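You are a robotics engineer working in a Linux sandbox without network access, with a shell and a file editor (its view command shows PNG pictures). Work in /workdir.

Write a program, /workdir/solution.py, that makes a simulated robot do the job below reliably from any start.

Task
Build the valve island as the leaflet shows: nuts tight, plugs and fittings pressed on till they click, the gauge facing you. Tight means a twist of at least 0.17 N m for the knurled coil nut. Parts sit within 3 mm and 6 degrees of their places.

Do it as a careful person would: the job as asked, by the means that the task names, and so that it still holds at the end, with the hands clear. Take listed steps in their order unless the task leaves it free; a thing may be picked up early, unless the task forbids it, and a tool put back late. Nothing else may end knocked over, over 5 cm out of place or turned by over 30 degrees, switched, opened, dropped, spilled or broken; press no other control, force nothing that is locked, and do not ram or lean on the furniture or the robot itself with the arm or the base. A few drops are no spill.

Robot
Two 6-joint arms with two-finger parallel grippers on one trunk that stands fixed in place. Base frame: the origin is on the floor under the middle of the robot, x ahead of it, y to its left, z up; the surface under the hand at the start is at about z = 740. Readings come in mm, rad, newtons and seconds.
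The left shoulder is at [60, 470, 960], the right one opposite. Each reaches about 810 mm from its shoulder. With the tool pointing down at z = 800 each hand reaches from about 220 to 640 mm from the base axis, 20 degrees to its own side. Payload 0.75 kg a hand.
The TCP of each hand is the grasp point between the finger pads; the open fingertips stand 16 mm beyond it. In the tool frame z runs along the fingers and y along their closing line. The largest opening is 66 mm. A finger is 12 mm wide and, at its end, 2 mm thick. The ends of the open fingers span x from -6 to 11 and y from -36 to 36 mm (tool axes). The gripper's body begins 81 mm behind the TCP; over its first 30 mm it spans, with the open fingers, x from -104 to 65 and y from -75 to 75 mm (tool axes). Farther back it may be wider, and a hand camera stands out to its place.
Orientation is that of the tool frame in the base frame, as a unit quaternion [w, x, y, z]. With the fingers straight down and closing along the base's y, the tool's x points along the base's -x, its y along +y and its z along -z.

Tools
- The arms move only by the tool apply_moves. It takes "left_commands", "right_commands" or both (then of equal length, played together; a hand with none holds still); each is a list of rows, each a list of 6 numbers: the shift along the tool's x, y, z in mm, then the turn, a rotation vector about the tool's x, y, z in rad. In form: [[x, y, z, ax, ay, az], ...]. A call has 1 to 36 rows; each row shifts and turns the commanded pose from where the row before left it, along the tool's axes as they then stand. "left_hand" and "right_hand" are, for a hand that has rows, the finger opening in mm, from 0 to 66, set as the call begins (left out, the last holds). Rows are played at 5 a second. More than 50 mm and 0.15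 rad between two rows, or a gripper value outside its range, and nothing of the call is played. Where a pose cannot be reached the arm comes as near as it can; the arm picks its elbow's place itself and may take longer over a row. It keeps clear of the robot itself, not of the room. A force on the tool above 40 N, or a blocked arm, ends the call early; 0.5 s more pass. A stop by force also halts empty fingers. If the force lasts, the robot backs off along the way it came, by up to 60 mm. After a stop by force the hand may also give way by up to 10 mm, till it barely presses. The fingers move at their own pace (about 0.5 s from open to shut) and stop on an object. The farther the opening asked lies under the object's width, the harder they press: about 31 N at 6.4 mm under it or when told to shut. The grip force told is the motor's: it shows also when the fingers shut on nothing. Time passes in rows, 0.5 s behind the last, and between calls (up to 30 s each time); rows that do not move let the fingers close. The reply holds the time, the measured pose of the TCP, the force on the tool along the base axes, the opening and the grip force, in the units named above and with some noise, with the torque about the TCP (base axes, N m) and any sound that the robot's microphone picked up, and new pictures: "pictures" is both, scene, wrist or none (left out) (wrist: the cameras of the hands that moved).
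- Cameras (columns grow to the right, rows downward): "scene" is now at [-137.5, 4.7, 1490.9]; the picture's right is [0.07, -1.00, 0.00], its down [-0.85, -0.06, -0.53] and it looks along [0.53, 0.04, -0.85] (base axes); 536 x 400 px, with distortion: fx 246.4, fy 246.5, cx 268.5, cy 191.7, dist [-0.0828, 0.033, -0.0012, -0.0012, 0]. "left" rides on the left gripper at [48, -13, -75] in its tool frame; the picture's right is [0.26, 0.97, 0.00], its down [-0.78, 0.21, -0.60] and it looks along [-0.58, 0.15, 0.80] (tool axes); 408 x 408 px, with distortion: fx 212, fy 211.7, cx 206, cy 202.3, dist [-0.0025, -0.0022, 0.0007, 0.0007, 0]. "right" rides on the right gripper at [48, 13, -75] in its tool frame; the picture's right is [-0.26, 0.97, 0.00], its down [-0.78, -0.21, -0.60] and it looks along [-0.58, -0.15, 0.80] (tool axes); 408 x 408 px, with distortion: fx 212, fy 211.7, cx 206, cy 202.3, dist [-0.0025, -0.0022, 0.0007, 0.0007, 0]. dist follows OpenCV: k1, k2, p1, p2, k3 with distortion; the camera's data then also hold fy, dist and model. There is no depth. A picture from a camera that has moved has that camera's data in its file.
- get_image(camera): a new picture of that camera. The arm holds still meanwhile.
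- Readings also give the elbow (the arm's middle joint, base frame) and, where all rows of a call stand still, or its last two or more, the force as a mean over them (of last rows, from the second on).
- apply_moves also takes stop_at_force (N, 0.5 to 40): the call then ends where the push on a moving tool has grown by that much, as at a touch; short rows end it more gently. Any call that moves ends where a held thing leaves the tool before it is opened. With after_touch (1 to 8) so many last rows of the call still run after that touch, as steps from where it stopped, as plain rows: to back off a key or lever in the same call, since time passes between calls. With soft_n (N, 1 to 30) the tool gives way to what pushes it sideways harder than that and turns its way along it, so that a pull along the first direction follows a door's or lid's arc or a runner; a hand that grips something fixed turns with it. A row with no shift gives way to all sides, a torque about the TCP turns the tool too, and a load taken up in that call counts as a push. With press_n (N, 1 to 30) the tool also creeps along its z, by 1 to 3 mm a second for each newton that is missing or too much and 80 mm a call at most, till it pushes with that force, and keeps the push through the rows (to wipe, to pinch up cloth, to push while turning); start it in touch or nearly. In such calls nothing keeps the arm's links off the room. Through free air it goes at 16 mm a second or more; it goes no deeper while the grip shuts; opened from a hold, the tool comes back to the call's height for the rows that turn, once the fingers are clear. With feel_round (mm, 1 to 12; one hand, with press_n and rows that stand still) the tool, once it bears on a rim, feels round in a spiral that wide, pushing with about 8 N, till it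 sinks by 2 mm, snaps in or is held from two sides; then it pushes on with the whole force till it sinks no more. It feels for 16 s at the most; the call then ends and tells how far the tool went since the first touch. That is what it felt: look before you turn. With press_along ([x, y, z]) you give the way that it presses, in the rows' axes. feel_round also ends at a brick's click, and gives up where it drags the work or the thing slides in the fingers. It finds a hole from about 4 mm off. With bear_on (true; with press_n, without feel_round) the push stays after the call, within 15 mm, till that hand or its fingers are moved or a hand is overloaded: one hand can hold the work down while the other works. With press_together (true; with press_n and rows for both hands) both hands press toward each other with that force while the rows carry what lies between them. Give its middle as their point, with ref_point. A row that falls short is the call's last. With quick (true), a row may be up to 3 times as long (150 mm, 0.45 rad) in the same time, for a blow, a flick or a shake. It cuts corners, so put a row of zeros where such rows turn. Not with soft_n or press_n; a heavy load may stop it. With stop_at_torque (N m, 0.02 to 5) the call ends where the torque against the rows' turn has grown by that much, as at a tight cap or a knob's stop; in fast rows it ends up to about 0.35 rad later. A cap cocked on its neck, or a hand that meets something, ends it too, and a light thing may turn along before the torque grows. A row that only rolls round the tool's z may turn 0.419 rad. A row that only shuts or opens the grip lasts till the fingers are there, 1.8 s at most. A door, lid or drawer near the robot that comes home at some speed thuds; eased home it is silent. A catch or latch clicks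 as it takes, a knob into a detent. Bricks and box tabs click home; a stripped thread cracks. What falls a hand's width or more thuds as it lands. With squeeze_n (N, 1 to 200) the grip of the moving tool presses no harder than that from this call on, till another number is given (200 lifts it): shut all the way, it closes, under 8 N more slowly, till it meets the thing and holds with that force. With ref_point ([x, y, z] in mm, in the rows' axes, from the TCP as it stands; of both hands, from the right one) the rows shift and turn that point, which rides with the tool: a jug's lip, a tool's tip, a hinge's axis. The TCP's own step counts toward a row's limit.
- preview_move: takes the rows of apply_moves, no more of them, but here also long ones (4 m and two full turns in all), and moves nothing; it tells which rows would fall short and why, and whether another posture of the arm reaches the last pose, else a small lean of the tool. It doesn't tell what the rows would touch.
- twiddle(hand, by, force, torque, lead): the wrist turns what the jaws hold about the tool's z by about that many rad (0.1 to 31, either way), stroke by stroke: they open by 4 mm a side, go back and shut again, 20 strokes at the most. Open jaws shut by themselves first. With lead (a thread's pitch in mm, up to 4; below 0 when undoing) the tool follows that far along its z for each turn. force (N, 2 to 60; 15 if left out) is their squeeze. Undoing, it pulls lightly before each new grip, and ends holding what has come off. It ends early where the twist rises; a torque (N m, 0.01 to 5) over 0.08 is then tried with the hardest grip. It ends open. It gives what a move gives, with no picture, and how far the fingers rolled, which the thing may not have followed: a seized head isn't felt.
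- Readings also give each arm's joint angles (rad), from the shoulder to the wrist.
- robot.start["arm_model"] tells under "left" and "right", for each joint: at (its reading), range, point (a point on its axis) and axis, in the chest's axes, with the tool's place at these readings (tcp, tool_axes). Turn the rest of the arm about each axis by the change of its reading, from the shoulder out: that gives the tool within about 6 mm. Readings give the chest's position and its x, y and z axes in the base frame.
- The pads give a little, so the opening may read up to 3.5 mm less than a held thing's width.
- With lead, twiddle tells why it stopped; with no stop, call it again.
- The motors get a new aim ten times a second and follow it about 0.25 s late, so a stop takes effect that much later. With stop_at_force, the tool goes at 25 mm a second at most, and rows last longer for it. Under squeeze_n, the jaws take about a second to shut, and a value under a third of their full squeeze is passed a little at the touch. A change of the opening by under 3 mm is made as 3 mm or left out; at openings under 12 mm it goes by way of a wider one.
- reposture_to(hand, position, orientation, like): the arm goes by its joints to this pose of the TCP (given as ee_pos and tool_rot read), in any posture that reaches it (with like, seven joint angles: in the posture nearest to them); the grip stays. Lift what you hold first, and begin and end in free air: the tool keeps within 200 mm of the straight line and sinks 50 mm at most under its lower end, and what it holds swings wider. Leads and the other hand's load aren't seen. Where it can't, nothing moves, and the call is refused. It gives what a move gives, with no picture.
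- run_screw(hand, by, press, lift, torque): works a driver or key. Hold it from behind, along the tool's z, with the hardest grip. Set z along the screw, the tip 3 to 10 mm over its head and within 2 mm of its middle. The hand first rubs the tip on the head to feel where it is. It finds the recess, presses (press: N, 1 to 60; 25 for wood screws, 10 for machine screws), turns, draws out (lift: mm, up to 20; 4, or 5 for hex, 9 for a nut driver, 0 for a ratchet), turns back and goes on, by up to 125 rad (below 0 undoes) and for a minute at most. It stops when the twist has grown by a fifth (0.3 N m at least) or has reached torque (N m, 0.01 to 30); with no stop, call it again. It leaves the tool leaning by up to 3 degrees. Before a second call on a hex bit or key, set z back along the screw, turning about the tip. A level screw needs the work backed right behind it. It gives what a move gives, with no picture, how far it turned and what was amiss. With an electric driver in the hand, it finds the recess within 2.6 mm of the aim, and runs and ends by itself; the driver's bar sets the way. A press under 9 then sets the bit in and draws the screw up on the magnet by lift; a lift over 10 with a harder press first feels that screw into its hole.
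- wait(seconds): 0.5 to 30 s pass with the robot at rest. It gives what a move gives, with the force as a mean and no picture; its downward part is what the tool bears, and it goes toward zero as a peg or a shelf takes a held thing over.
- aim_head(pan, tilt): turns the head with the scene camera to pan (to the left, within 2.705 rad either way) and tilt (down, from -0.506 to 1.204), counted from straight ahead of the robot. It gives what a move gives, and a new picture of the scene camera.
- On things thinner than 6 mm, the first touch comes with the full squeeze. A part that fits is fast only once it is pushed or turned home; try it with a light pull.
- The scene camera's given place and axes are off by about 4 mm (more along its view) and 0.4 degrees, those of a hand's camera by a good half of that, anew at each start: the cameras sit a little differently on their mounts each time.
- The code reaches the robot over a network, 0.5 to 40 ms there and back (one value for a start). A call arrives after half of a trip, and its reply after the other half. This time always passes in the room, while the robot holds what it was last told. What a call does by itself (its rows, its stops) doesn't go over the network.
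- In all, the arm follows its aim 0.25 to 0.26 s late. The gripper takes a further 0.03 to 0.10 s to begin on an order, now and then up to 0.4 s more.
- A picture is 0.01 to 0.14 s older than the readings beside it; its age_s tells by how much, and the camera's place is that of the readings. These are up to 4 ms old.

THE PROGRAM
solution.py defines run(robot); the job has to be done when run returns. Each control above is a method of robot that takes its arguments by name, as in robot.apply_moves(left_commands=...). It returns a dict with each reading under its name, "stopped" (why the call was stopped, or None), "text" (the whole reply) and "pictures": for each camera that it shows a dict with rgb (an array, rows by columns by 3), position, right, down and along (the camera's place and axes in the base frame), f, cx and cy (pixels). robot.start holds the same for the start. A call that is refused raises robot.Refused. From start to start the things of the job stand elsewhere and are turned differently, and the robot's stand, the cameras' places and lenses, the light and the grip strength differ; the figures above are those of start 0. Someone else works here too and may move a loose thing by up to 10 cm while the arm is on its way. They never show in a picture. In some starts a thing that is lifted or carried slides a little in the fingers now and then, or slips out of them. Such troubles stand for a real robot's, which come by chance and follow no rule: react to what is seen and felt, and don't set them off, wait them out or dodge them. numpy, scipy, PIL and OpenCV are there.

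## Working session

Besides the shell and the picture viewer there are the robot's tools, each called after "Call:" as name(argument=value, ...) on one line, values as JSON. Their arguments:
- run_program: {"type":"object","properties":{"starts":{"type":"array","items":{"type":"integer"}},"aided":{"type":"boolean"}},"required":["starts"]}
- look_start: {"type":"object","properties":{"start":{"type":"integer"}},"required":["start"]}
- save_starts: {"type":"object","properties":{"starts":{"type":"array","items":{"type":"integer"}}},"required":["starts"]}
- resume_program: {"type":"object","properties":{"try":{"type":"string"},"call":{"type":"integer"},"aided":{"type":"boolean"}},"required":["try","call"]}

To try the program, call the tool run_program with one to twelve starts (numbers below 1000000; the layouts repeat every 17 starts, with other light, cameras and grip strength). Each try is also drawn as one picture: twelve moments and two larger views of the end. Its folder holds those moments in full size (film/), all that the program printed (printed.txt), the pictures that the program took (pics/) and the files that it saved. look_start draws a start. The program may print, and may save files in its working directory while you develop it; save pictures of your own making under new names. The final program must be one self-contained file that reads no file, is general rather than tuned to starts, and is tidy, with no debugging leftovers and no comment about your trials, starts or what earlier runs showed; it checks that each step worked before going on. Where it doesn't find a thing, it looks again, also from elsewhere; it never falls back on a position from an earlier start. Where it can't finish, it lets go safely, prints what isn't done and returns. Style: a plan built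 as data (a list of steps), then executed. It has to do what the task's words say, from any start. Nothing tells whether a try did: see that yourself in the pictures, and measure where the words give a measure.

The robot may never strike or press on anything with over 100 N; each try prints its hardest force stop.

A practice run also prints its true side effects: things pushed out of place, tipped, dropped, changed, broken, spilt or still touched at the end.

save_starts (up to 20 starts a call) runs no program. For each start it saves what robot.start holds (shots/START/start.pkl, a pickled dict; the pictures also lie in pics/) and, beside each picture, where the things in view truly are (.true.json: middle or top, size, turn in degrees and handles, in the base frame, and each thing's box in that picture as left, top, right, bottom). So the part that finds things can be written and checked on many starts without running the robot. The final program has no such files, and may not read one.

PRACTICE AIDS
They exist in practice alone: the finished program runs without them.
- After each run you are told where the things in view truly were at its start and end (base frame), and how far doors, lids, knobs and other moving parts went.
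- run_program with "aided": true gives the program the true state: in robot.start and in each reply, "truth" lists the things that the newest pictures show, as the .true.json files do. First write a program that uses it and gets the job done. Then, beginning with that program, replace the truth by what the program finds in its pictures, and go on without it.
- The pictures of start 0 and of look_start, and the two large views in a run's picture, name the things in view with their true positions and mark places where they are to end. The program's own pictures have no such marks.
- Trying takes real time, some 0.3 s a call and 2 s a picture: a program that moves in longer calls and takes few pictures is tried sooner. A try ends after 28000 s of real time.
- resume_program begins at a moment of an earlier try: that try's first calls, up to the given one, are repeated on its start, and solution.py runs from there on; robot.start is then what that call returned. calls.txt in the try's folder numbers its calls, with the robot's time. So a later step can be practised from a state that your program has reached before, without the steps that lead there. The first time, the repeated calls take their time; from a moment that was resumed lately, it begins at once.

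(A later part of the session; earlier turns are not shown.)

```bash
cd /workdir && ls . src dev runs && wc -l src/*.py dev/*.py && cat src/a_geom.py src/b_parts.py
```

```text
.:
dev
pics
runs
shots
solution.py
src
start0
tmp

dev:
base.py
build.py
bundle.py
cal.py
e1.py
e2.py
e3.py
e4.py
fcal.py
kcal.py
kin.py
lib.py
mont.py
pmodels.py
util.py
x1.py
x2.py
x3.py
x4.py
x5.py
xb.py

runs:
002_start1
003_start0
004_start0
005_start0
006_start0
007_start0
008_start0
009_start0
010_start0
011_start0
012_start0
012_start1
012_start2
012_start3
013_start0
014_start0
014_start1
014_start2
015_start0
015_start1

src:
a_geom.py
b_parts.py
c_view.py
d_arm.py
  204 src/a_geom.py
   74 src/b_parts.py
  189 src/c_view.py
  242 src/d_arm.py
   61 dev/base.py
    5 dev/build.py
   78 dev/bundle.py
   67 dev/cal.py
   23 dev/e1.py
   15 dev/e2.py
   40 dev/e3.py
   57 dev/e4.py
   51 dev/fcal.py
   33 dev/kcal.py
   14 dev/kin.py
   22 dev/lib.py
   16 dev/mont.py
   59 dev/pmodels.py
   34 dev/util.py
   62 dev/x1.py
   13 dev/x2.py
   32 dev/x3.py
   17 dev/x4.py
   17 dev/x5.py
   68 dev/xb.py
 1493 total
import functools
import itertools
import math

import cv2
import numpy as np
from scipy.spatial import ConvexHull
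from scipy.spatial.transform import Rotation

# ---------------------------------------------------------------- frames

X, Y, Z = np.eye(3)


def unit(v):
    return v / np.maximum(np.linalg.norm(v, axis=-1, keepdims=True), 1e-12)


def rot(vector):
    """Rotation matrix of a rotation vector in radians."""
    return Rotation.from_rotvec(vector).as_matrix()


def rotvec(matrix):
    return Rotation.from_matrix(matrix).as_rotvec()


def frame(position=(0, 0, 0), rotation=None):
    T = np.eye(4)
    T[:3, 3] = position
    if rotation is not None:
        T[:3, :3] = rotation
    return T


def shift(x=0.0, y=0.0, z=0.0):
    return frame((x, y, z))


def hinge(axis, angle):
    """Turn about the x, y or z axis (0, 1, 2) by an angle in radians."""
    T = np.eye(4)
    i, j = (axis + 1) % 3, (axis + 2) % 3
    T[i, i] = T[j, j] = math.cos(angle)
    T[j, i] = math.sin(angle)
    T[i, j] = -T[j, i]
    return T


def turn(axis, degrees):
    return hinge(int(axis.argmax()), math.radians(degrees))


def inv(T):
    return frame(-T[:3, :3].T @ T[:3, 3], T[:3, :3].T)


def apply(T, points):
    return np.asarray(points, float) @ T[:3, :3].T + T[:3, 3]


def twist(T):
    """Shift (mm) and rotation vector (rad) of a frame, as six numbers."""
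    return np.r_[T[:3, 3], rotvec(T[:3, :3])]


def untwist(six):
    return frame(six[:3], rot(six[3:]))


def gap(A, B):
    """Distance (mm) and angle (degrees) between two frames."""
    cos = (np.trace(A[:3, :3].T @ B[:3, :3]) - 1) / 2
    return np.linalg.norm(A[:3, 3] - B[:3, 3]), np.degrees(np.arccos(np.clip(cos, -1, 1)))


def blend(A, B, share):
    """The frame part of the way from A to B."""
    return A @ untwist(share * twist(inv(A) @ B))


def heading(T):
    """Direction of a frame's x axis seen from above, in degrees."""
    return np.degrees(np.arctan2(T[1, 0], T[0, 0]))


def slant(T):
    """Angle of a frame's z axis from the vertical, in degrees."""
    return np.degrees(np.arccos(np.clip(T[2, 2], -1, 1)))


def wrap(degrees):
    return (degrees + 180) % 360 - 180


# ---------------------------------------------------------------- shapes

class Solid:
    """A convex piece: bounding planes, and points along its sharp edges."""

    def __init__(self, corners, colour, points, tangents, barrel=None):
        planes = ConvexHull(corners).equations
        planes = planes[np.unique(planes.round(4) + 0.0, axis=0, return_index=True)[1]]
        self.normals, self.offsets = planes[:, :3], -planes[:, 3]
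        self.centre = (corners.min(0) + corners.max(0)) / 2
        self.radius = np.linalg.norm(corners - self.centre, axis=1).max()
        self.corners, self.colour = corners, np.array(colour, float)
        self.points, self.tangents, self.barrel = points, tangents, barrel

    def outline(self, eye):
        """Edge points and their tangents, with a barrel's contour as seen from the eye."""
        if self.barrel is None:
            return self.points, self.tangents
        start, end, r0, r1 = self.barrel
        axis = unit(end - start)
        toward = eye - start - axis * ((eye - start) @ axis)
        distance = np.linalg.norm(toward)
        level = r0 + (r1 - r0) * ((eye - start) @ axis) / np.linalg.norm(end - start)
        cos = np.clip(level / max(distance, 1e-6), -1, 1)
        toward = unit(toward)
        sides = [cos * toward + s * np.sqrt(1 - cos * cos) * np.cross(axis, toward) for s in (1, -1)]
        points, tangents = along_lines([(start + r0 * n, end + r1 * n) for n in sides])
        return np.vstack([self.points, points]), np.vstack([self.tangents, tangents])


def along_lines(lines, spacing=1.5):
    points, tangents = [np.zeros((0, 3))], [np.zeros((0, 3))]
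    for a, b in lines:
        count = int(np.linalg.norm(b - a) / spacing + 0.37)
        points.append(a + np.outer((np.arange(count) + 0.5) / max(count, 1), b - a))
        tangents.append(np.tile(unit(b - a), (count, 1)))
    return np.vstack(points), np.vstack(tangents)


def box(x0, x1, y0, y1, z0, z1, colour, spacing=1.5):
    corners = np.array([(x, y, z) for x in (x0, x1) for y in (y0, y1) for z in (z0, z1)], float)
    thin = [bit for bit, size in ((4, x1 - x0), (2, y1 - y0), (1, z1 - z0)) if abs(size) < 0.5]
    lines = [(corners[i], corners[i | bit]) for bit in (1, 2, 4) for i in range(8)
             if not i & bit and all(i & t for t in thin)]
    return Solid(corners, colour, *along_lines(lines, spacing))


def rod(start, end, radius, colour, end_radius=None, rims=(0, 1)):
    start, end = np.array(start, float), np.array(end, float)
    radii = (radius, radius if end_radius is None else end_radius)
    axis = unit(end - start)
    u = unit(np.cross(axis, X if abs(axis[0]) < 0.9 else Y))

    def ring(count):
        angles = np.arange(count) * 2 * np.pi / count
        return np.outer(np.cos(angles), u) + np.outer(np.sin(angles), np.cross(axis, u))

    corners = np.vstack([start + radii[0] * ring(20), end + radii[1] * ring(20)])
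    spokes = ring(int(np.clip(radius * 4.2 + 0.37, 12, 60)))
    if np.linalg.norm(end - start) < 0.5:
        rims = (1,)
    points = np.vstack([np.zeros((0, 3))] + [(start, end)[i] + radii[i] * spokes for i in rims])
    return Solid(corners, colour, points, np.tile(np.cross(axis, spokes), (len(rims), 1)), (start, end) + radii)


def post(x, y, z0, z1, radius, colour, **more):
    return rod((x, y, z0), (x, y, z1), radius, colour, **more)


def lump(corners, colour, lines=()):
    corners = np.array(corners, float)
    return Solid(corners, colour, *along_lines([(corners[i], corners[j]) for i, j in lines]))


def cast(bodies, eye, rays):
    """First hit of unit rays on (shape, pose) bodies: distance, number of the solid (-1 for
    none) and surface normal."""
    depth, struck = np.full(len(rays), 1e4), np.full(len(rays), -1)
    normal = np.tile(Z, (len(rays), 1))
    number = -1
    for shape, pose in bodies:
        origin, directions = apply(inv(pose), eye), rays @ pose[:3, :3]
        for number, solid in enumerate(shape, number + 1):
            offset = solid.centre - origin
            ahead = directions @ offset
            near = np.flatnonzero((offset @ offset - ahead ** 2 < solid.radius ** 2) & (ahead > -solid.radius))
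            if not len(near):
                continue
            slope = directions[near] @ solid.normals.T
            slope[np.abs(slope) < 1e-9] = 1e-9
            reach = (solid.offsets - solid.normals @ origin) / slope
            entering = np.where(slope < 0, reach, -np.inf)
            enter, leave = entering.max(1), np.where(slope > 0, reach, np.inf).min(1)
            hit = (enter < leave) & (enter > 0) & (enter < depth[near])
            depth[near[hit]], struck[near[hit]] = enter[hit], number
            normal[near[hit]] = solid.normals[entering[hit].argmax(1)] @ pose[:3, :3].T
    return depth, struck, normal


def clearance(points, bodies):
    """The least distance (a lower bound; negative inside) from points to (shape, pose) bodies."""
    least = 100.0
    for shape, pose in bodies:
        local = apply(inv(pose), points)
        for solid in shape:
            near = local[((local - solid.centre) ** 2).sum(1) < (solid.radius + max(least, 0)) ** 2]
            if len(near):
                least = min(least, (near @ solid.normals.T - solid.offsets).max(1).min())
    return least


# ---------------------------------------------------------------- the things of the job
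# Each shape stands as it will on the island: x away from the robot, y to the left, z up.

TABLE = 740.0
BLACK, DARK, HOLE, GREY = (35, 35, 35), (58, 57, 59), (5, 5, 5), (150, 148, 155)
STEEL, ALUMINIUM, BRASS, BRONZE = (150, 150, 150), (185, 183, 185), (190, 160, 60), (175, 115, 45)
WOOD, WHITE, ORANGE, RING = (225, 160, 90), (215, 210, 205), (250, 160, 50), (60, 135, 225)
TINTS = {"blue": (55, 110, 205), "green": (50, 150, 85), "red": (210, 65, 55)}

STATIONS = {"blue": 55.0, "green": 0.0, "red": -55.0}
PORTS = {"rear left": (22, 105), "front left": (-22, 105), "rear right": (26, -105), "front right": (-26, -105)}
DECK, POST_X, POST_TOP, PORT_TOP = 27.6, 14.0, 67.3, 11.6


def disc(x, y, z, radius, colour):
    return post(x, y, z - 0.1, z + 0.05, radius, colour)


def manifold_shape():
    """The origin is in the middle of the deck."""
    shape = [box(-44.2, 44, -124.5, 124.5, -DECK, 0, ALUMINIUM, 2.5)]
    shape += [box(-11.6, 11.6, y - 11, y + 11, -DECK, 4.2 - DECK, ALUMINIUM) for y in (-135.6, 135.6)]
    for colour, y in STATIONS.items():
        shape += [box(-24.6, 30.8, y - 12.9, y + 12.9, -0.1, 0.1, DARK),
                  box(-30.8, -24.6, y - 12.9, y + 12.9, -0.1, 0.1, TINTS[colour]),
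                  box(-44.3, -44.1, y - 21, y + 21, -23.6, -6.9, TINTS[colour]),
                  post(POST_X, y, 0, POST_TOP, 4.1, STEEL, rims=(1,)),
                  post(-18, y, 0, 27.9, 2.4, STEEL, rims=(1,))]
    for x, y in PORTS.values():
        shape += [post(x, y, 0, PORT_TOP - 2, 7.7, BRASS, rims=(0,)),
                  post(x, y, PORT_TOP - 2, PORT_TOP, 7.8, RING, rims=(1,)),
                  disc(x, y, PORT_TOP, 4.3, (70, 60, 40))]
    return shape


def valve_shape(colour):
    """The origin is at the foot of the large hole."""
    return [box(-46, 18, -14, 14, 0, 26, TINTS[colour]), disc(0, 0, 26, 4.5, HOLE), disc(-32, 0, 26, 2.75, HOLE),
            box(-46.1, -45.9, -12, 12, 13.6, 24, WHITE), rod((-45.9, 0, 7.5), (-46.2, 0, 7.5), 3, (190, 180, 70))]


SHAPES = {
    "manifold": manifold_shape(),
    "block": [box(-49.8, 49.8, -64.8, 64.8, 0, 18.3, WOOD, 2.5)],
    "coil": [box(-14.8, 15, -14, 14, 0, 30, DARK), box(-45.8, -14.8, -13.9, 13.9, 0, 10.8, DARK),
             disc(0, 0, 30, 4.5, HOLE), box(-36.3, -29.5, -5.7, 5.7, 10.8, 17.5, BRASS)],
    "nut": [post(0, 0, 0, 15.2, 11.2, BRASS)],
    "plug": [box(-10.7, 10.7, -10.6, 10.6, 0, 27.5, GREY), rod((-10.7, 0, 18.1), (-16.8, 0, 18.1), 6.6, BLACK),
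             rod((-16.8, 0, 18.1), (-20.6, 0, 18.1), 4.9, BLACK), post(0, 0, 27.5, 28.3, 2.3, ORANGE, rims=(1,))],
    "silencer": [post(0, 0, 11, 46, 7.75, BRONZE, end_radius=6.8), post(0, 0, 0, 11, 4, BRONZE, rims=(0,))],
    "elbow": [post(0, 0, 11, 35, 7.1, BLACK, rims=(0,)), rod((0, 0, 27.9), (0, -18.3, 27.9), 7.2, BLACK, rims=(1,)),
              rod((0, -18.3, 27.9), (0, -21.1, 27.9), 6.6, RING, rims=(1,)), post(0, 0, 0, 11, 4, BLACK, rims=(0,))],
    "gauge": [rod((9.5, 0, 42), (-9.5, 0, 42), 20, BLACK), rod((-9.4, 0, 42), (-9.6, 0, 42), 17.8, WHITE),
              box(-5.8, 5.8, -5.8, 5.8, 11, 24, BRONZE), post(0, 0, 0, 11, 4, BRONZE, rims=(0,))],
}
SHAPES.update({colour + " valve": valve_shape(colour) for colour in TINTS})


@functools.lru_cache(maxsize=200)
def finger_shape(opening):
    """Both fingers in the tool frame."""
    shape = []
    for side in (1, -1):
        def out(y):
            return side * (opening / 2 + y)

        blade = [(x, out(y), 16.2) for y in (-0.1, 1.7) for x in (8.4, -1.5)]
        blade += [(23, out(6.05), -50), (-24.6, out(6.05), -50), (22.1, out(28.7), -50), (-24.6, out(28.7), -50)]
        shape += [lump(blade, BLACK, [(0, 1), (1, 5), (2, 6)]),
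                  rod((16.2, out(7), -49), (16.2, out(25.5), -49), 10.6, BLACK, rims=()),
                  lump(list(itertools.product((-20, 19), (out(7), out(25.7)), (-81, -50))), BLACK)]
    return shape
```

```bash
cd /workdir && cat src/c_view.py
```

```text
# ---------------------------------------------------------------- fitting models to pictures

MAT = (160, 190, 165)


class View:
    """A picture together with the pose of its camera."""

    def __init__(self, picture, pose=None):
        self.rgb = picture["rgb"].astype(np.float32)
        self.soft = cv2.GaussianBlur(self.rgb, (0, 0), 0.7)
        self.focal = np.array([picture["f"], picture.get("fy", picture["f"])])
        self.centre = np.array([picture["cx"], picture["cy"]])
        self.dist = np.array(picture.get("dist", np.zeros(5)), float)
        self.pose = self.told_pose(picture) if pose is None else pose

    @staticmethod
    def told_pose(picture):
        axes = np.array([picture["right"], picture["down"], picture["along"]]).T
        return frame(picture["position"], rot(rotvec(axes)))

    def project(self, points):
        local = apply(inv(self.pose), points)
        depth = np.maximum(local[..., 2], 1e-3)
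        x, y = np.clip(local[..., 0] / depth, -2, 2), np.clip(local[..., 1] / depth, -2, 2)
        k1, k2, p1, p2, k3 = self.dist
        r2 = x * x + y * y
        gain = 1 + r2 * (k1 + r2 * (k2 + r2 * k3))
        bent = np.stack([x * gain + 2 * p1 * x * y + p2 * (r2 + 2 * x * x),
                         y * gain + p1 * (r2 + 2 * y * y) + 2 * p2 * x * y], -1)
        return bent * self.focal + self.centre

    def rays(self, pixels):
        plain = (np.reshape(pixels, (-1, 1, 2)) - self.centre) / self.focal
        plain = cv2.undistortPoints(plain, np.eye(3), self.dist).reshape(-1, 2)
        return unit(np.c_[plain, np.ones(len(plain))]) @ self.pose[:3, :3].T

    def inside(self, pixels, margin=4):
        height, width = self.rgb.shape[:2]
        return np.all((pixels > margin) & (pixels < (width - 1 - margin, height - 1 - margin)), axis=-1)

    def sample(self, pixels, image=None):
        pixels = pixels.astype(np.float32)
        return cv2.remap(self.soft if image is None else image, pixels[..., 0], pixels[..., 1],
                         cv2.INTER_LINEAR, borderMode=cv2.BORDER_REPLICATE)

    def across(self, points, tangents):
        """Pixels of edge points, and the unit normals of the edges in the picture."""
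        pixels = self.project(points)
        along = unit(self.project(points + 0.1 * tangents) - pixels)
        return pixels, along[..., ::-1] * (1, -1)


def visible_edges(view, shape, pose, others=()):
    """The shape's edge points that show cleanly: points and tangents in its own frame, the step
    of colour expected across each (zero where only shading makes it), and their indices."""
    eye = view.pose[:3, 3]
    outlines = [solid.outline(apply(inv(pose), eye)) for solid in shape]
    points, tangents = (np.vstack(part) for part in zip(*outlines))
    world = apply(pose, points)
    pixels, normals = view.across(world, tangents @ pose[:3, :3].T)
    index = np.flatnonzero(view.inside(pixels) & ((world - eye) @ view.pose[:3, 2] > 5))
    if not len(index):
        return points[:0], tangents[:0], points[:0], index
    bodies = [(shape, pose), *others]
    rays = view.rays(pixels[index] + np.array([-2.2, -0.7, 0.7, 2.2, 0])[:, None, None] * normals[index])
    depth, struck, facing = (a.reshape(5, len(index), *a.shape[1:]) for a in cast(bodies, eye, rays))
    colour = np.array([solid.colour for body, _ in bodies for solid in body] + [MAT])[struck]
    own = struck == np.repeat(np.arange(len(shape)), [len(o[0]) for o in outlines])[index]
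    distance = np.linalg.norm(world[index] - eye, axis=1)

    def differ(i, j):
        return (np.abs(colour[i] - colour[j]).max(1) > 1) | ((facing[i] * facing[j]).sum(1) < 0.6)

    keep = (depth[4] > distance - 1) & own[1:3].any(0) & (own | (depth > distance - 4)).all(0)
    keep &= (differ(1, 2) | (np.abs(depth[1] - depth[2]) > 6)) & ~differ(0, 1) & ~differ(2, 3)
    shade = np.log(colour * (0.75 + 0.25 * np.clip(facing[..., 2:], 0, 1)) + 20)
    contrast = shade[2] - shade[1]
    chroma = contrast - contrast.mean(1, keepdims=True)
    sure = np.abs(contrast.mean(1)) > 0.6
    tinted = np.linalg.norm(chroma, axis=1) > 0.25
    expected = np.where(sure[:, None], unit(contrast), np.where(tinted[:, None], unit(chroma), 0))
    index = index[keep]
    return points[index], tangents[index], expected[keep], index


def edge_response(gradient, level, expected):
    """How well a colour gradient agrees with the expected step, relative to the brightness."""
    signed = (gradient * expected).sum(-1)
    plain = np.sqrt((gradient ** 2).sum(-1))
    return np.where(np.abs(expected).sum(-1) > 0, signed, plain) / (level + 25)


def find_edges(view, pixels, normals, expected, reach):
    """Offset (px) along each normal to the best edge within reach, and that edge's strength."""
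    steps = np.arange(-reach - 1.5, reach + 1.6, 0.5)
    line = pixels[:, None] + steps[:, None] * normals[:, None]
    side = (normals[:, ::-1] * (1, -1))[:, None]
    profile = sum(view.sample(line + k * side) for k in (-1, 0, 1)) / 3
    gradient = profile[:, 4:] - profile[:, :-4]
    response = edge_response(gradient, profile.mean((1, 2))[:, None], expected[:, None])
    before, here, after = response[:, :-2], response[:, 1:-1], response[:, 2:]
    steps = steps[3:-3]
    peaks = np.where((here >= before) & (here > after) & (here > 0), here, 0)
    best = (np.sqrt(peaks) * np.exp(-0.5 * (steps / (0.8 * reach)) ** 2)).argmax(1)
    rows = np.arange(len(pixels))
    a, b, c = before[rows, best], here[rows, best], after[rows, best]
    fine = np.clip(0.5 * (a - c) / np.minimum(a - 2 * b + c, -1e-9), -0.5, 0.5)
    return steps[best] + 0.5 * fine, peaks[rows, best]


class Fit:
    """A fitted pose, the share and number of edge points that agree with it, and what the
    picture alone tells about it (an information matrix along the pivot's axes)."""

    def __init__(self, pose, share=0.0, count=0, information=None):
        self.pose, self.share, self.count = pose, share, count
        self.information = np.zeros((6, 6)) if information is None else information


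def fit(view, shape, pose, sigma, others=(), reaches=(6, 4, 3, 2, 2), pivot=None, prior=None):
    """Refine a shape's pose on the picture's edges. sigma is the doubt about the prior pose
    (mm, degrees) along the axes of pivot. The share of edge points that agree rates the result."""
    prior = pose if prior is None else prior
    pivot = prior if pivot is None else pivot
    sigma = np.r_[sigma[:3], np.radians(sigma[3:])]
    state = twist(inv(pivot) @ pose @ inv(prior) @ pivot)

    def placed(six):
        return pivot @ untwist(six) @ inv(pivot) @ prior

    for number, reach in enumerate(reaches):
        pose = placed(state)
        if number % 2 == 0:
            points, tangents, expected, _ = visible_edges(view, shape, pose, others)
        if len(points) < 8:
            return Fit(pose)
        pixels, normals = view.across(apply(pose, points), tangents @ pose[:3, :3].T)
        offset, strength = find_edges(view, pixels, normals, expected, reach)
        nudges = np.diag([1e-2] * 3 + [1e-4] * 3)
        slopes = np.stack([((view.project(apply(placed(state + d), points)) - pixels) * normals).sum(1) / d.max()
                           for d in nudges], 1)
        trust = np.clip((strength - 0.02) / 0.15, 0, 1)
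        change = np.zeros(6)
        for width in np.geomspace(reach, max(0.2 * reach, 0.5), 6):
            weight = trust / (1 + ((offset - slopes @ change) / width) ** 2) ** 2 / (0.6 + 0.2 * reach) ** 2
            information = (slopes.T * weight) @ slopes
            change = np.linalg.solve(information + np.diag(sigma ** -2.0),
                                     (slopes.T * weight) @ offset - state / sigma ** 2)
        state = state + change
    agree = (np.abs(offset - slopes @ change) < 1.0) & (strength > 0.04)
    return Fit(placed(state), agree.mean(), int(agree.sum()), information)


def sweep(view, shape, poses, moves, others=(), blur=1.5, keep=3):
    """Coarse search: every pose, shifted by every move; the best few that lie apart."""
    image = cv2.GaussianBlur(view.rgb, (0, 0), blur)
    slopes = [cv2.Sobel(image, cv2.CV_32F, *order) * blur / 4 for order in ((1, 0), (0, 1))]
    level = cv2.GaussianBlur(view.rgb.mean(2), (0, 0), 3)
    found = []
    for pose in poses:
        points, tangents, expected, _ = visible_edges(view, shape, pose, others)
        if len(points) < 8:
            continue
        every = slice(None, None, 1 + len(points) // 250)
        world = apply(pose, points[every])
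        normals = view.across(world, tangents[every] @ pose[:3, :3].T)[1]
        pixels = view.project(world + moves[:, None])
        du, dv = (view.sample(pixels, s) for s in slopes)
        brightness = view.sample(pixels, level)
        response = edge_response(du * normals[:, :1] + dv * normals[:, 1:], brightness, expected[every])
        stray = edge_response(dv * normals[:, :1] - du * normals[:, 1:], brightness, np.zeros(3))
        score = (np.tanh((response - stray) / 0.2) * view.inside(pixels)).sum(1) / (len(world) + 15)
        for i in np.argsort(-score)[:4 * keep]:
            found.append((score[i], shift(*moves[i]) @ pose))
    best = []
    for _, pose in sorted(found, key=lambda entry: -entry[0]):
        if all(np.linalg.norm(twist(inv(other) @ pose) * [1, 1, 1, 20, 20, 20]) > 5 for other in best):
            best.append(pose)
            if len(best) == keep:
                break
    return best


def grid(x, y, step, z=0.0):
    axes = [np.arange(-(r // step), r // step + 1) * step for r in (x, y, z)]
    return np.stack(np.meshgrid(*axes), -1).reshape(-1, 3).astype(float)
```

```bash
cd /workdir && cat src/d_arm.py
```

```text
# ---------------------------------------------------------------- the arms

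class Trouble(Exception):
    """A step did not go as planned."""


class Link:
    """The robot, its newest readings and the sounds heard."""

    def __init__(self, robot):
        self.robot, self.reading, self.sounds = robot, robot.start, []

    def call(self, tool, **arguments):
        try:
            reply = getattr(self.robot, tool)(**arguments)
        except self.robot.Refused as refusal:
            raise Trouble(f"the robot refused a move: {refusal}")
        if "left_ee_pos" in reply:
            self.reading = reply
        self.sounds += [line for line in reply.get("text", "").splitlines() if line.startswith("sound")]
        return reply

    def picture(self, camera):
        return self.call("get_image", camera=camera)["pictures"][camera]


class Arm:
    """One arm. Its pose is the true one: the readings, corrected by what its camera has seen."""

    UPPER, BEND, FORE, HAND = math.hypot(300, 59.55), math.atan2(59.55, 300), 300.0, 199.75
    LIMITS = np.array([(-3.05, -1.81, 0.04, -3.05, -1.83, -3.05), (3.05, 1.22, 3.1, 3.05, 2.19, 3.05)])
    STIFFNESS = np.array([260, 260, 260, 115, 115, 115]) * 1000.0
    # Doubt about the joints' zeros, their flexing, the shoulder's place, the camera's mount, and
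    # what is left over at any one pose.
    DOUBT = np.r_[0.03, 0.02, 0.02, 0.05, 0.04, 0.04, [0.01] * 3, 8, 8, 3, [3.0] * 3, [0.004] * 3,
                  [0.5] * 3, [0.003] * 3]

    def __init__(self, link, name):
        self.link, self.name = link, name
        self.side = 1 if name == "right" else -1
        self.shoulder = np.array([60, -470 * self.side, 960.0])
        self.told_mount = inv(self.read_pose()) @ View.told_pose(link.reading["pictures"][name])
        self.errors, self.covariance = np.zeros(len(self.DOUBT)), np.diag(self.DOUBT ** 2)
        self.command, self.bearing, self.trim = self.joints, np.zeros(6), np.zeros(6)

    # -- kinematics

    def chain(self, q):
        """The frames of shoulder, elbow, wrist and tool."""
        s = self.side
        shoulder = frame(self.shoulder) @ hinge(2, s * q[0]) @ hinge(1, q[1])
        elbow = shoulder @ shift(59.55, 0, 300) @ hinge(1, q[2])
        wrist = elbow @ shift(z=self.FORE) @ hinge(2, s * q[3]) @ hinge(1, q[4])
        return shoulder, elbow, wrist, wrist @ hinge(2, s * q[5]) @ shift(z=self.HAND)

    def forward(self, q):
        return self.chain(q)[3]

    def inverse(self, T):
        """Joint angles for a tool pose, or None beyond the arm's length."""
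        w = T[:3, 3] - self.HAND * T[:3, 2] - self.shoulder
        cos = (w @ w - self.UPPER ** 2 - self.FORE ** 2) / (2 * self.UPPER * self.FORE)
        if abs(cos) > 1:
            return None
        bend, waist = math.acos(cos), math.atan2(w[1], w[0])
        lift = (math.atan2(math.hypot(w[0], w[1]), w[2]) - self.BEND
                - math.atan2(self.FORE * math.sin(bend), self.UPPER + self.FORE * cos))
        M = (hinge(2, waist) @ hinge(1, lift + bend + self.BEND))[:3, :3].T @ T[:3, :3]
        return np.array([self.side * waist, lift, bend + self.BEND, self.side * math.atan2(M[1, 2], M[0, 2]),
                         math.acos(min(M[2, 2], 1)), self.side * math.atan2(M[2, 1], -M[2, 0])])

    def true_pose(self, q, errors=None):
        e = self.errors if errors is None else errors
        shoulder, elbow, wrist, tool = self.chain(q)
        lever = [(tool[:3, 3] - joint[:3, 3]) @ np.cross(Z, joint[:3, 1]) / -500 for joint in (shoulder, elbow, wrist)]
        bent = q + e[:6]
        bent[[1, 2, 4]] += e[6:9] * lever
        return frame(e[9:12]) @ self.forward(bent) @ untwist(e[18:24])

    def solve(self, T):
        """The readings at which the tool truly has this pose, or None."""
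        aim = T
        for _ in range(3):
            q = self.inverse(aim)
            if q is None:
                return None
            aim = aim @ inv(self.true_pose(q)) @ T
        return self.inverse(aim)

    def jacobian(self, q, point):
        """Motion of a point of the tool, and turn of the tool, for each joint's turn."""
        shoulder, elbow, wrist, tool = self.chain(q)
        axes = np.array([self.side * Z, shoulder[:3, 1], elbow[:3, 1], self.side * elbow[:3, 2], wrist[:3, 1],
                         self.side * wrist[:3, 2]])
        pivots = np.array([f[:3, 3] for f in (shoulder, shoulder, elbow, wrist, wrist, wrist)])
        return np.vstack([np.cross(axes, apply(tool, point) - pivots).T, axes.T])

    # -- readings

    def read(self, key):
        return np.array(self.link.reading[f"{self.name}_{key}"], float)

    def read_pose(self):
        w, x, y, z = self.read("tool_rot")
        told = Rotation.from_quat([x, y, z, w]).as_matrix()
        reckoned = self.forward(np.delete(self.read("joint angles"), 2))[:3, :3]
        return frame(self.read("ee_pos"), told @ rot(0.6 * rotvec(told.T @ reckoned)))

    @property
    def joints(self):
        q = np.delete(self.read("joint angles"), 2)
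        miss = self.read("ee_pos") - self.forward(q)[:3, 3]
        slopes = self.jacobian(q, np.zeros(3))[:3]
        return q + slopes.T @ np.linalg.solve(slopes @ slopes.T + 100 ** 2 * np.eye(3), miss)

    @property
    def pose(self):
        return self.true_pose(self.joints)

    @property
    def opening(self):
        return float(self.read("gripper_width"))

    # -- the camera, and calibration by it

    def mount(self, errors=None):
        return self.told_mount @ untwist((self.errors if errors is None else errors)[12:18])

    def fingers(self):
        return finger_shape(round(self.opening, 1)), self.pose

    def view(self, picture=None):
        return View(self.link.picture(self.name) if picture is None else picture, self.pose @ self.mount())

    def forget_local_error(self):
        self.errors[18:], self.covariance[18:], self.covariance[:, 18:] = 0, 0, 0
        self.covariance[18:, 18:] = np.diag(self.DOUBT[18:] ** 2)

    def learn(self, miss_at, information):
        """Kalman update. miss_at gives, for a set of errors, the miss that a picture has measured."""
        nudges = np.diag(self.DOUBT * 1e-3)
        errors = self.errors
        for _ in range(2):
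            miss = miss_at(errors)
            slopes = np.stack([(miss_at(errors + d) - miss) / d.max() for d in nudges], 1)
            noise = np.linalg.inv(information + np.diag([1e-4] * 3 + [1.0] * 3))
            gain = self.covariance @ slopes.T @ np.linalg.inv(slopes @ self.covariance @ slopes.T + noise)
            errors = self.errors - gain @ (miss + slopes @ (self.errors - errors))
        self.errors, self.covariance = errors, self.covariance - gain @ slopes @ self.covariance

    def calibrate_mount(self, view):
        """Find where the camera sits, from the outline of the open fingers."""
        shape, tool = self.fingers()
        seen = fit(view, shape, tool, (3, 3, 3, 0.25, 0.25, 0.25), reaches=(12, 10, 8, 6, 4, 3, 2, 2))
        if seen.share > 0.6:
            in_camera = inv(view.pose) @ seen.pose
            self.learn(lambda e: twist(inv(self.mount(e) @ in_camera)), seen.information / 4)
        return seen.share > 0.6

    # -- motion

    def play(self, commands, opening=None, **options):
        """Send joint commands as rows. Returns why the motion was stopped, or None."""
        rows, last = [], self.command
        for q in commands:
            span = twist(inv(self.forward(last)) @ self.forward(q))
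            count = math.ceil(max(np.linalg.norm(span[:3]) / 42, np.linalg.norm(span[3:]) / 0.13,
                                  np.abs(q - last).max() / 0.2, 1e-9))
            poses = [self.forward(last + (q - last) * k / count) for k in range(count + 1)]
            rows += [twist(inv(a) @ b).tolist() for a, b in zip(poses, poses[1:])]
            last = q
        if opening is not None:
            options[self.name + "_hand"] = float(opening)
        for first in range(0, len(rows), 36):
            reply = self.link.call("apply_moves", **{self.name + "_commands": rows[first:first + 36]}, **options)
            if reply["stopped"]:
                self.command, self.bearing = self.joints, np.zeros(6)
                return reply["stopped"]
        self.command = last
        return None

    def anchor(self):
        """Make the commanded pose a known one, without moving; for free air only."""
        self.bearing = np.zeros(6)
        q = self.lead(self.joints)
        tool = self.forward(q)
        x, y, z, w = Rotation.from_matrix(tool[:3, :3]).as_quat()
        self.link.call("reposture_to", hand=self.name, position=tool[:3, 3].tolist(), orientation=[w, x, y, z],
                       like=np.insert(q, 2, 0).tolist())
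        self.command = q

    def lead(self, q):
        """The command that brings the soft joints to q, against their sag and their friction."""
        lever = self.jacobian(q, (0, 0, -120))[2] / -500
        lever[1] += 0.3 * math.sin(q[1] + self.BEND)
        sag = lever * (0, 17, 17, 37, 40, 0)
        friction = np.array([4.8, 2 + 9.3 * lever[1], 7, 3, 1.8, 5.3])
        return q + (self.bearing * friction - sag) / 1000

    def follow(self, path, **options):
        """Go through these joint angles."""
        commands, last = [], self.joints
        for q in path:
            self.bearing = np.clip(self.bearing + (q - last) / 0.002, -1, 1)
            commands.append(self.lead(q))
            last = q
        self.trim = np.zeros(6)
        return self.play(commands, **options)

    def line(self, goal, step=12.0, start=None):
        """Joint angles along the straight way to a pose."""
        start = self.pose if start is None else start
        distance, angle = gap(start, goal)
        count = math.ceil(max(distance / step, 3 * angle / step, 1e-9))
        path = [self.solve(blend(start, goal, k / count)) for k in range(1, count + 1)]
        if any(q is None for q in path):
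            raise Trouble(f"out of the {self.name} arm's reach")
        return path

    def nudge(self, goal, point, push=0.0, stir=0.0):
        """One small step that takes a point of the tool to where the goal pose has it, pushing
        down with so many newtons, and stirring the wrist by so many millimetres on the way."""
        q, pose = self.joints, self.pose
        slopes = self.jacobian(q, point)
        miss = np.r_[apply(goal, point) - apply(pose, point), rotvec(goal[:3, :3] @ pose[:3, :3].T)]
        # A joint with much friction is left alone, resting clear of it, unless it has far to go.
        moving = np.abs(np.linalg.solve(slopes, miss)) >= np.array([1.5, 1.5, 7, 0, 0, 6]) / 1000
        weighted = slopes.T * moving[:, None] * np.array([1, 1, 0.1, 500, 500, 500])
        step = np.linalg.solve(weighted @ slopes + 50 * np.eye(6), weighted @ miss)
        self.bearing = np.clip(step / 0.001, -1, 1)
        if push:
            self.bearing[1:3] = 1, 0
        command = self.lead(q + step) + self.trim - push * slopes[2] / self.STIFFNESS
        circle = np.array([(0, 0, 0, 1, 0, 0), (0, 0, 0, 0, 1, 0), (0, 0, 0, -1, 0, 0), (0, 0, 0, 0, -1, 0)])
        stopped = self.play(list(command + circle * (stir / 200 + 0.003) if stir else []) + [command])
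        self.trim = np.clip(self.trim + 0.4 * (q + step - self.joints), -0.006, 0.006) * (1, 0, 0, 1, 1, 0)
        return stopped

    def grip(self, opening, **options):
        self.play([self.command] * 2, opening, **options)
```

```bash
cd /workdir && cat dev/xb.py dev/x3.py dev/lib.py dev/build.py dev/mont.py
```

```text
import pickle,time
np.set_printoptions(precision=2,suppress=True,linewidth=200)
DOWN=frame(rotation=np.diag([-1.,1,-1]))
def hand(p,yaw,lean,roll=0): return frame(p)@turn(Z,yaw)@turn(Y,-lean)@DOWN@turn(Z,roll)
M=shift(577,-52.7,767.6)
LOG=[]
_call=Link.call
def call(self,tool,**k):
    r=_call(self,tool,**k);LOG.append((tool,k,{a:b for a,b in r.items() if a!='pictures'}));return r
Link.call=call
def jgo(arm,T):
    q0,q1=arm.joints,arm.solve(T);n=int(np.abs(q1-q0).max()/.08)+4
    arm.forget_local_error()
    return arm.follow([q0+(q1-q0)*(1-np.cos(np.pi*k/n))/2 for k in range(1,n+1)])
def register(arm,view,others=(),first=False):
    others=[arm.fingers(),*others];S=SHAPES['manifold']
    pivot=frame(apply(view.pose,(0,0,130)))
    starts=[M]
    if first: starts=sweep(view,S,[pivot@turn(Z,a)@inv(pivot)@M for a in (-6,-3,0,3,6)],grid(24,24,2),others)
    s=max((fit(view,S,p,(10,10,10,4,4,4) if first else (3,3,3,1.5,1.5,1.5),others,(8,6,4,3,2,2) if first else (4,3,2,2),pivot,M) for p in starts),key=lambda f:f.count)
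    q=arm.joints;rel=inv(view.pose)@s.pose
    print('  reg',round(s.share,2),s.count,twist(inv(pivot)@s.pose@inv(M)@pivot)*[1,1,1,57,57,57],np.sqrt(np.diag(np.linalg.inv(s.information+1e-9*np.eye(6))))*[1,1,1,57,57,57])
    if s.share>.5:
        arm.forget_local_error()
        arm.learn(lambda e:twist(inv(pivot)@arm.true_pose(q,e)@arm.mount(e)@rel@inv(M)@pivot),s.information/4)
        view.pose=arm.pose@arm.mount()
    return s
def miss(arm,T): return np.r_[arm.pose[:3,3]-T[:3,3],np.degrees(rotvec(arm.pose[:3,:3]@T[:3,:3].T))]
PAD=np.array([3.4,0,13.])
def grasp(p,yaw,lean,roll): return hand(p,yaw,lean,roll)@frame(-PAD)
def creep(arm,goal,point,within=.4,tries=10,verbose=True,zt=1.0,at=.8):
    for k in range(tries):
        q,pose=arm.joints,arm.pose
        m=np.r_[apply(goal,point)-apply(pose,point),rotvec(goal[:3,:3]@pose[:3,:3].T)]
        if verbose: print('    creep',m[:3],np.degrees(m[3:]),arm.bearing)
        if np.linalg.norm(m[:2])<within and abs(m[2])<zt and np.degrees(np.linalg.norm(m[3:]))<at: return True
        J=arm.jacobian(q,point)
        W=np.array([1/within,1/within,1/zt]+[1/np.radians(at)]*3)
        w=np.linalg.solve((J.T*W**2)@J+np.diag(1/np.array([.004,.002,.003,.006,.006,.006])**2)*.3,(J.T*W**2)@m)
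        way=np.sign(w)*(np.abs(w)>.0004)
        room=way*(way-arm.bearing)*arm.slack
        step=np.minimum(room,np.maximum(room*.6,.002))
        arm.bearing=arm.bearing+way*step/arm.slack
        arm.play([arm.command+w+way*step])
    return False
def look_at(arm,shape,pose,others=(),coarse=True,view=None):
    v=view or arm.view();o=[arm.fingers(),*others]
    starts=sweep(v,shape,[pose@turn(Z,a) for a in (-8,0,8)],grid(12,12,1.5),o) if coarse else [pose]
    f=max((fit(v,shape,p,(4,4,1.0,.5,.5,5),o) for p in starts),key=lambda f:f.count)
    print('  look',round(f.share,2),f.count,f.pose[:3,3],heading(f.pose),slant(f.pose))
    return f
def in_hand(arm,shape,rel,view,others=()):
    P=arm.pose
    f=fit(view,shape,P@rel,(2,1,2,3,5,3),[arm.fingers(),*others],(8,6,4,3,2,2),P@frame(PAD))
    r=inv(P)@f.pose
    print('  in hand',round(f.share,2),f.count,twist(frame(-PAD)@r@inv(rel)@frame(PAD))*[1,1,1,57,57,57],np.sqrt(np.diag(np.linalg.inv(f.information+1e-6*np.eye(6))))*[1,1,1,57,57,57])
    return r
def say(arm,tag):
    r=arm.link.reading
    print(tag,len(LOG),arm.pose[:3,3],'F',arm.read('ft_force'),'M',arm.read('moment'),'w',arm.opening,arm.read('gripper_force'),r.get('stopped'),[l for l in r['text'].splitlines() if not l.startswith(('left','right','chest','head','t:'))])
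def save(name,*o): pickle.dump(o,open(name+'.pkl','wb'))
def dump(name,link,arms,**more):
    pickle.dump(({a.name:{k:v for k,v in a.__dict__.items() if k!='link'} for a in arms},more),open(name+'.pkl','wb'));print('saved',name,'at call',len(LOG))
def load(robot,path):
    link=Link(robot);d,more=pickle.load(open(path,'rb'));arms=[]
    for n in ('left','right'):
        a=Arm.__new__(Arm);a.__dict__.update(d[n]);a.link=link;arms.append(a)
    return link,arms[0],arms[1],more
def run(robot):
    link=Link(robot);L,R=Arm(link,'left'),Arm(link,'right')
    try:
        for a in (L,R): print(a.calibrate_mount(a.view(robot.start['pictures'][a.name])),a.errors[12:18])
        jgo(L,hand((520,30,920),0,42,180));register(L,L.view(),first=True)
        jgo(L,hand((500,0,850),-20,45,0));register(L,L.view(),first=True)
        jgo(L,hand((480,60,860),0,40,180));register(L,L.view())
        S=SHAPES['blue valve'];P=shift(379,102,740)@turn(Z,2)@shift(14)
        G=grasp((-4,0,15),0,49,180)
        jgo(L,shift(z=70)@P@G);P=look_at(L,S,P).pose
        L.grip(44)
        L.follow(L.line(shift(z=25)@P@G));P=look_at(L,S,P,coarse=False).pose
        L.follow(L.line(P@G,4));creep(L,P@G,PAD,.6);say(L,'at')
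        L.grip(0);say(L,'shut')
        rel=inv(L.pose)@P
        rel=in_hand(L,S,rel,L.view())
        L.follow(L.line(shift(z=120)@L.pose));say(L,'up')
        rel=in_hand(L,S,rel,L.view())
        seat=M@shift(14,55,0)
        L.follow(L.line(shift(z=POST_TOP+8)@seat@inv(rel)));say(L,'over')
        v=L.view();rel=in_hand(L,S,rel,v);register(L,v,[(S,L.pose@rel)])
        pt=rel[:3,3]
        L.follow(L.line(shift(z=POST_TOP+3)@seat@inv(rel),2));creep(L,shift(z=POST_TOP+3)@seat@inv(rel),pt)
        v=L.view();rel=in_hand(L,S,rel,v);register(L,v,[(S,L.pose@rel)])
        creep(L,shift(z=POST_TOP+3)@seat@inv(rel),pt)
        save('state',L.errors,L.covariance,L.command,L.bearing,rel,L.told_mount);say(L,'ready')
        for z in list(POST_TOP+np.arange(1,-12,-2))+[45,35,31,29,27,25,23,20,10,3,0,-2]:
            L.follow([L.solve(shift(z=z)@seat@inv(rel))]);say(L,'z%.0f'%z);print('       ',twist(inv(seat)@L.pose@rel)*[1,1,1,57,57,57])
        v=L.view();rel=in_hand(L,S,rel,v)
        L.grip(44);say(L,'open')
        L.follow(L.line(L.pose@shift(z=-50)));L.view()
    finally: pickle.dump(LOG,open('log.pkl','wb'))
import sys,json,pickle,glob,time
sys.path.insert(0,'/workdir/dev')
for f in sorted(glob.glob('/workdir/src/[a-z]_*.py')):
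    exec(compile(open(f).read(),f,'exec'))
np.set_printoptions(precision=2,suppress=True,linewidth=200)
from util import loadpic,sheet
def overlay(view,bodies,others=(),s=3,crop=None,flip=True,label=''):
    im=cv2.resize(view.rgb.astype('u1')[...,::-1],None,fx=s,fy=s,interpolation=cv2.INTER_CUBIC)
    allp=[]
    for k,(shape,pose) in enumerate(bodies):
        pts,tan,ex,_=visible_edges(view,shape,pose,list(others)+[b for j,b in enumerate(bodies) if j!=k])
        if not len(pts): continue
        px=view.project(apply(pose,pts)); allp.append(px)
        for (u,v),e in zip(px,ex):
            cv2.circle(im,(int(((u+.5)*s-.5)*16),int(((v+.5)*s-.5)*16)),12,(0,0,255) if np.abs(e).sum()>0 else (255,0,255),-1,cv2.LINE_AA,4)
    if crop is not None and allp:
        a=np.vstack(allp);lo=np.maximum(a.min(0)-crop,0)*s;hi=(a.max(0)+crop)*s
        im=im[int(lo[1]):int(hi[1]),int(lo[0]):int(hi[0])]
    if flip and view.rgb.shape[0]==view.rgb.shape[1]: im=im[::-1,::-1]
    im=im.copy()
    cv2.putText(im,label,(3,14),0,0.5,(255,0,0),1)
    return im
import sys,glob
# build.py [extra files]: concatenates src/*.py (and extras) into solution.py
s=''.join(open(f).read() for f in sorted(glob.glob('/workdir/src/[a-z]_*.py')))
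for f in sys.argv[1:]: s+='\n\n'+open(f).read()
open('/workdir/solution.py','w').write(s)
import sys,cv2,numpy as np
# usage: mont.py out cols scale files...   (wrist pictures are turned upright)
out,cols,sc=sys.argv[1],int(sys.argv[2]),float(sys.argv[3])
ims=[]
for f in sys.argv[4:]:
    im=cv2.imread(f)
    if im is None: continue
    if im.shape[0]==im.shape[1]==408: im=im[::-1,::-1].copy()
    im=cv2.resize(im,None,fx=sc,fy=sc,interpolation=cv2.INTER_CUBIC)
    cv2.putText(im,f.split('/')[-1][:-4],(3,14),0,0.5,(0,0,255),1)
    ims.append(im)
H=max(i.shape[0] for i in ims);W=max(i.shape[1] for i in ims)
rows=(len(ims)+cols-1)//cols
M=np.zeros((rows*H,cols*W,3),np.uint8)
for k,i in enumerate(ims): M[k//cols*H:k//cols*H+i.shape[0],k%cols*W:k%cols*W+i.shape[1]]=i
cv2.imwrite(out,M)
```

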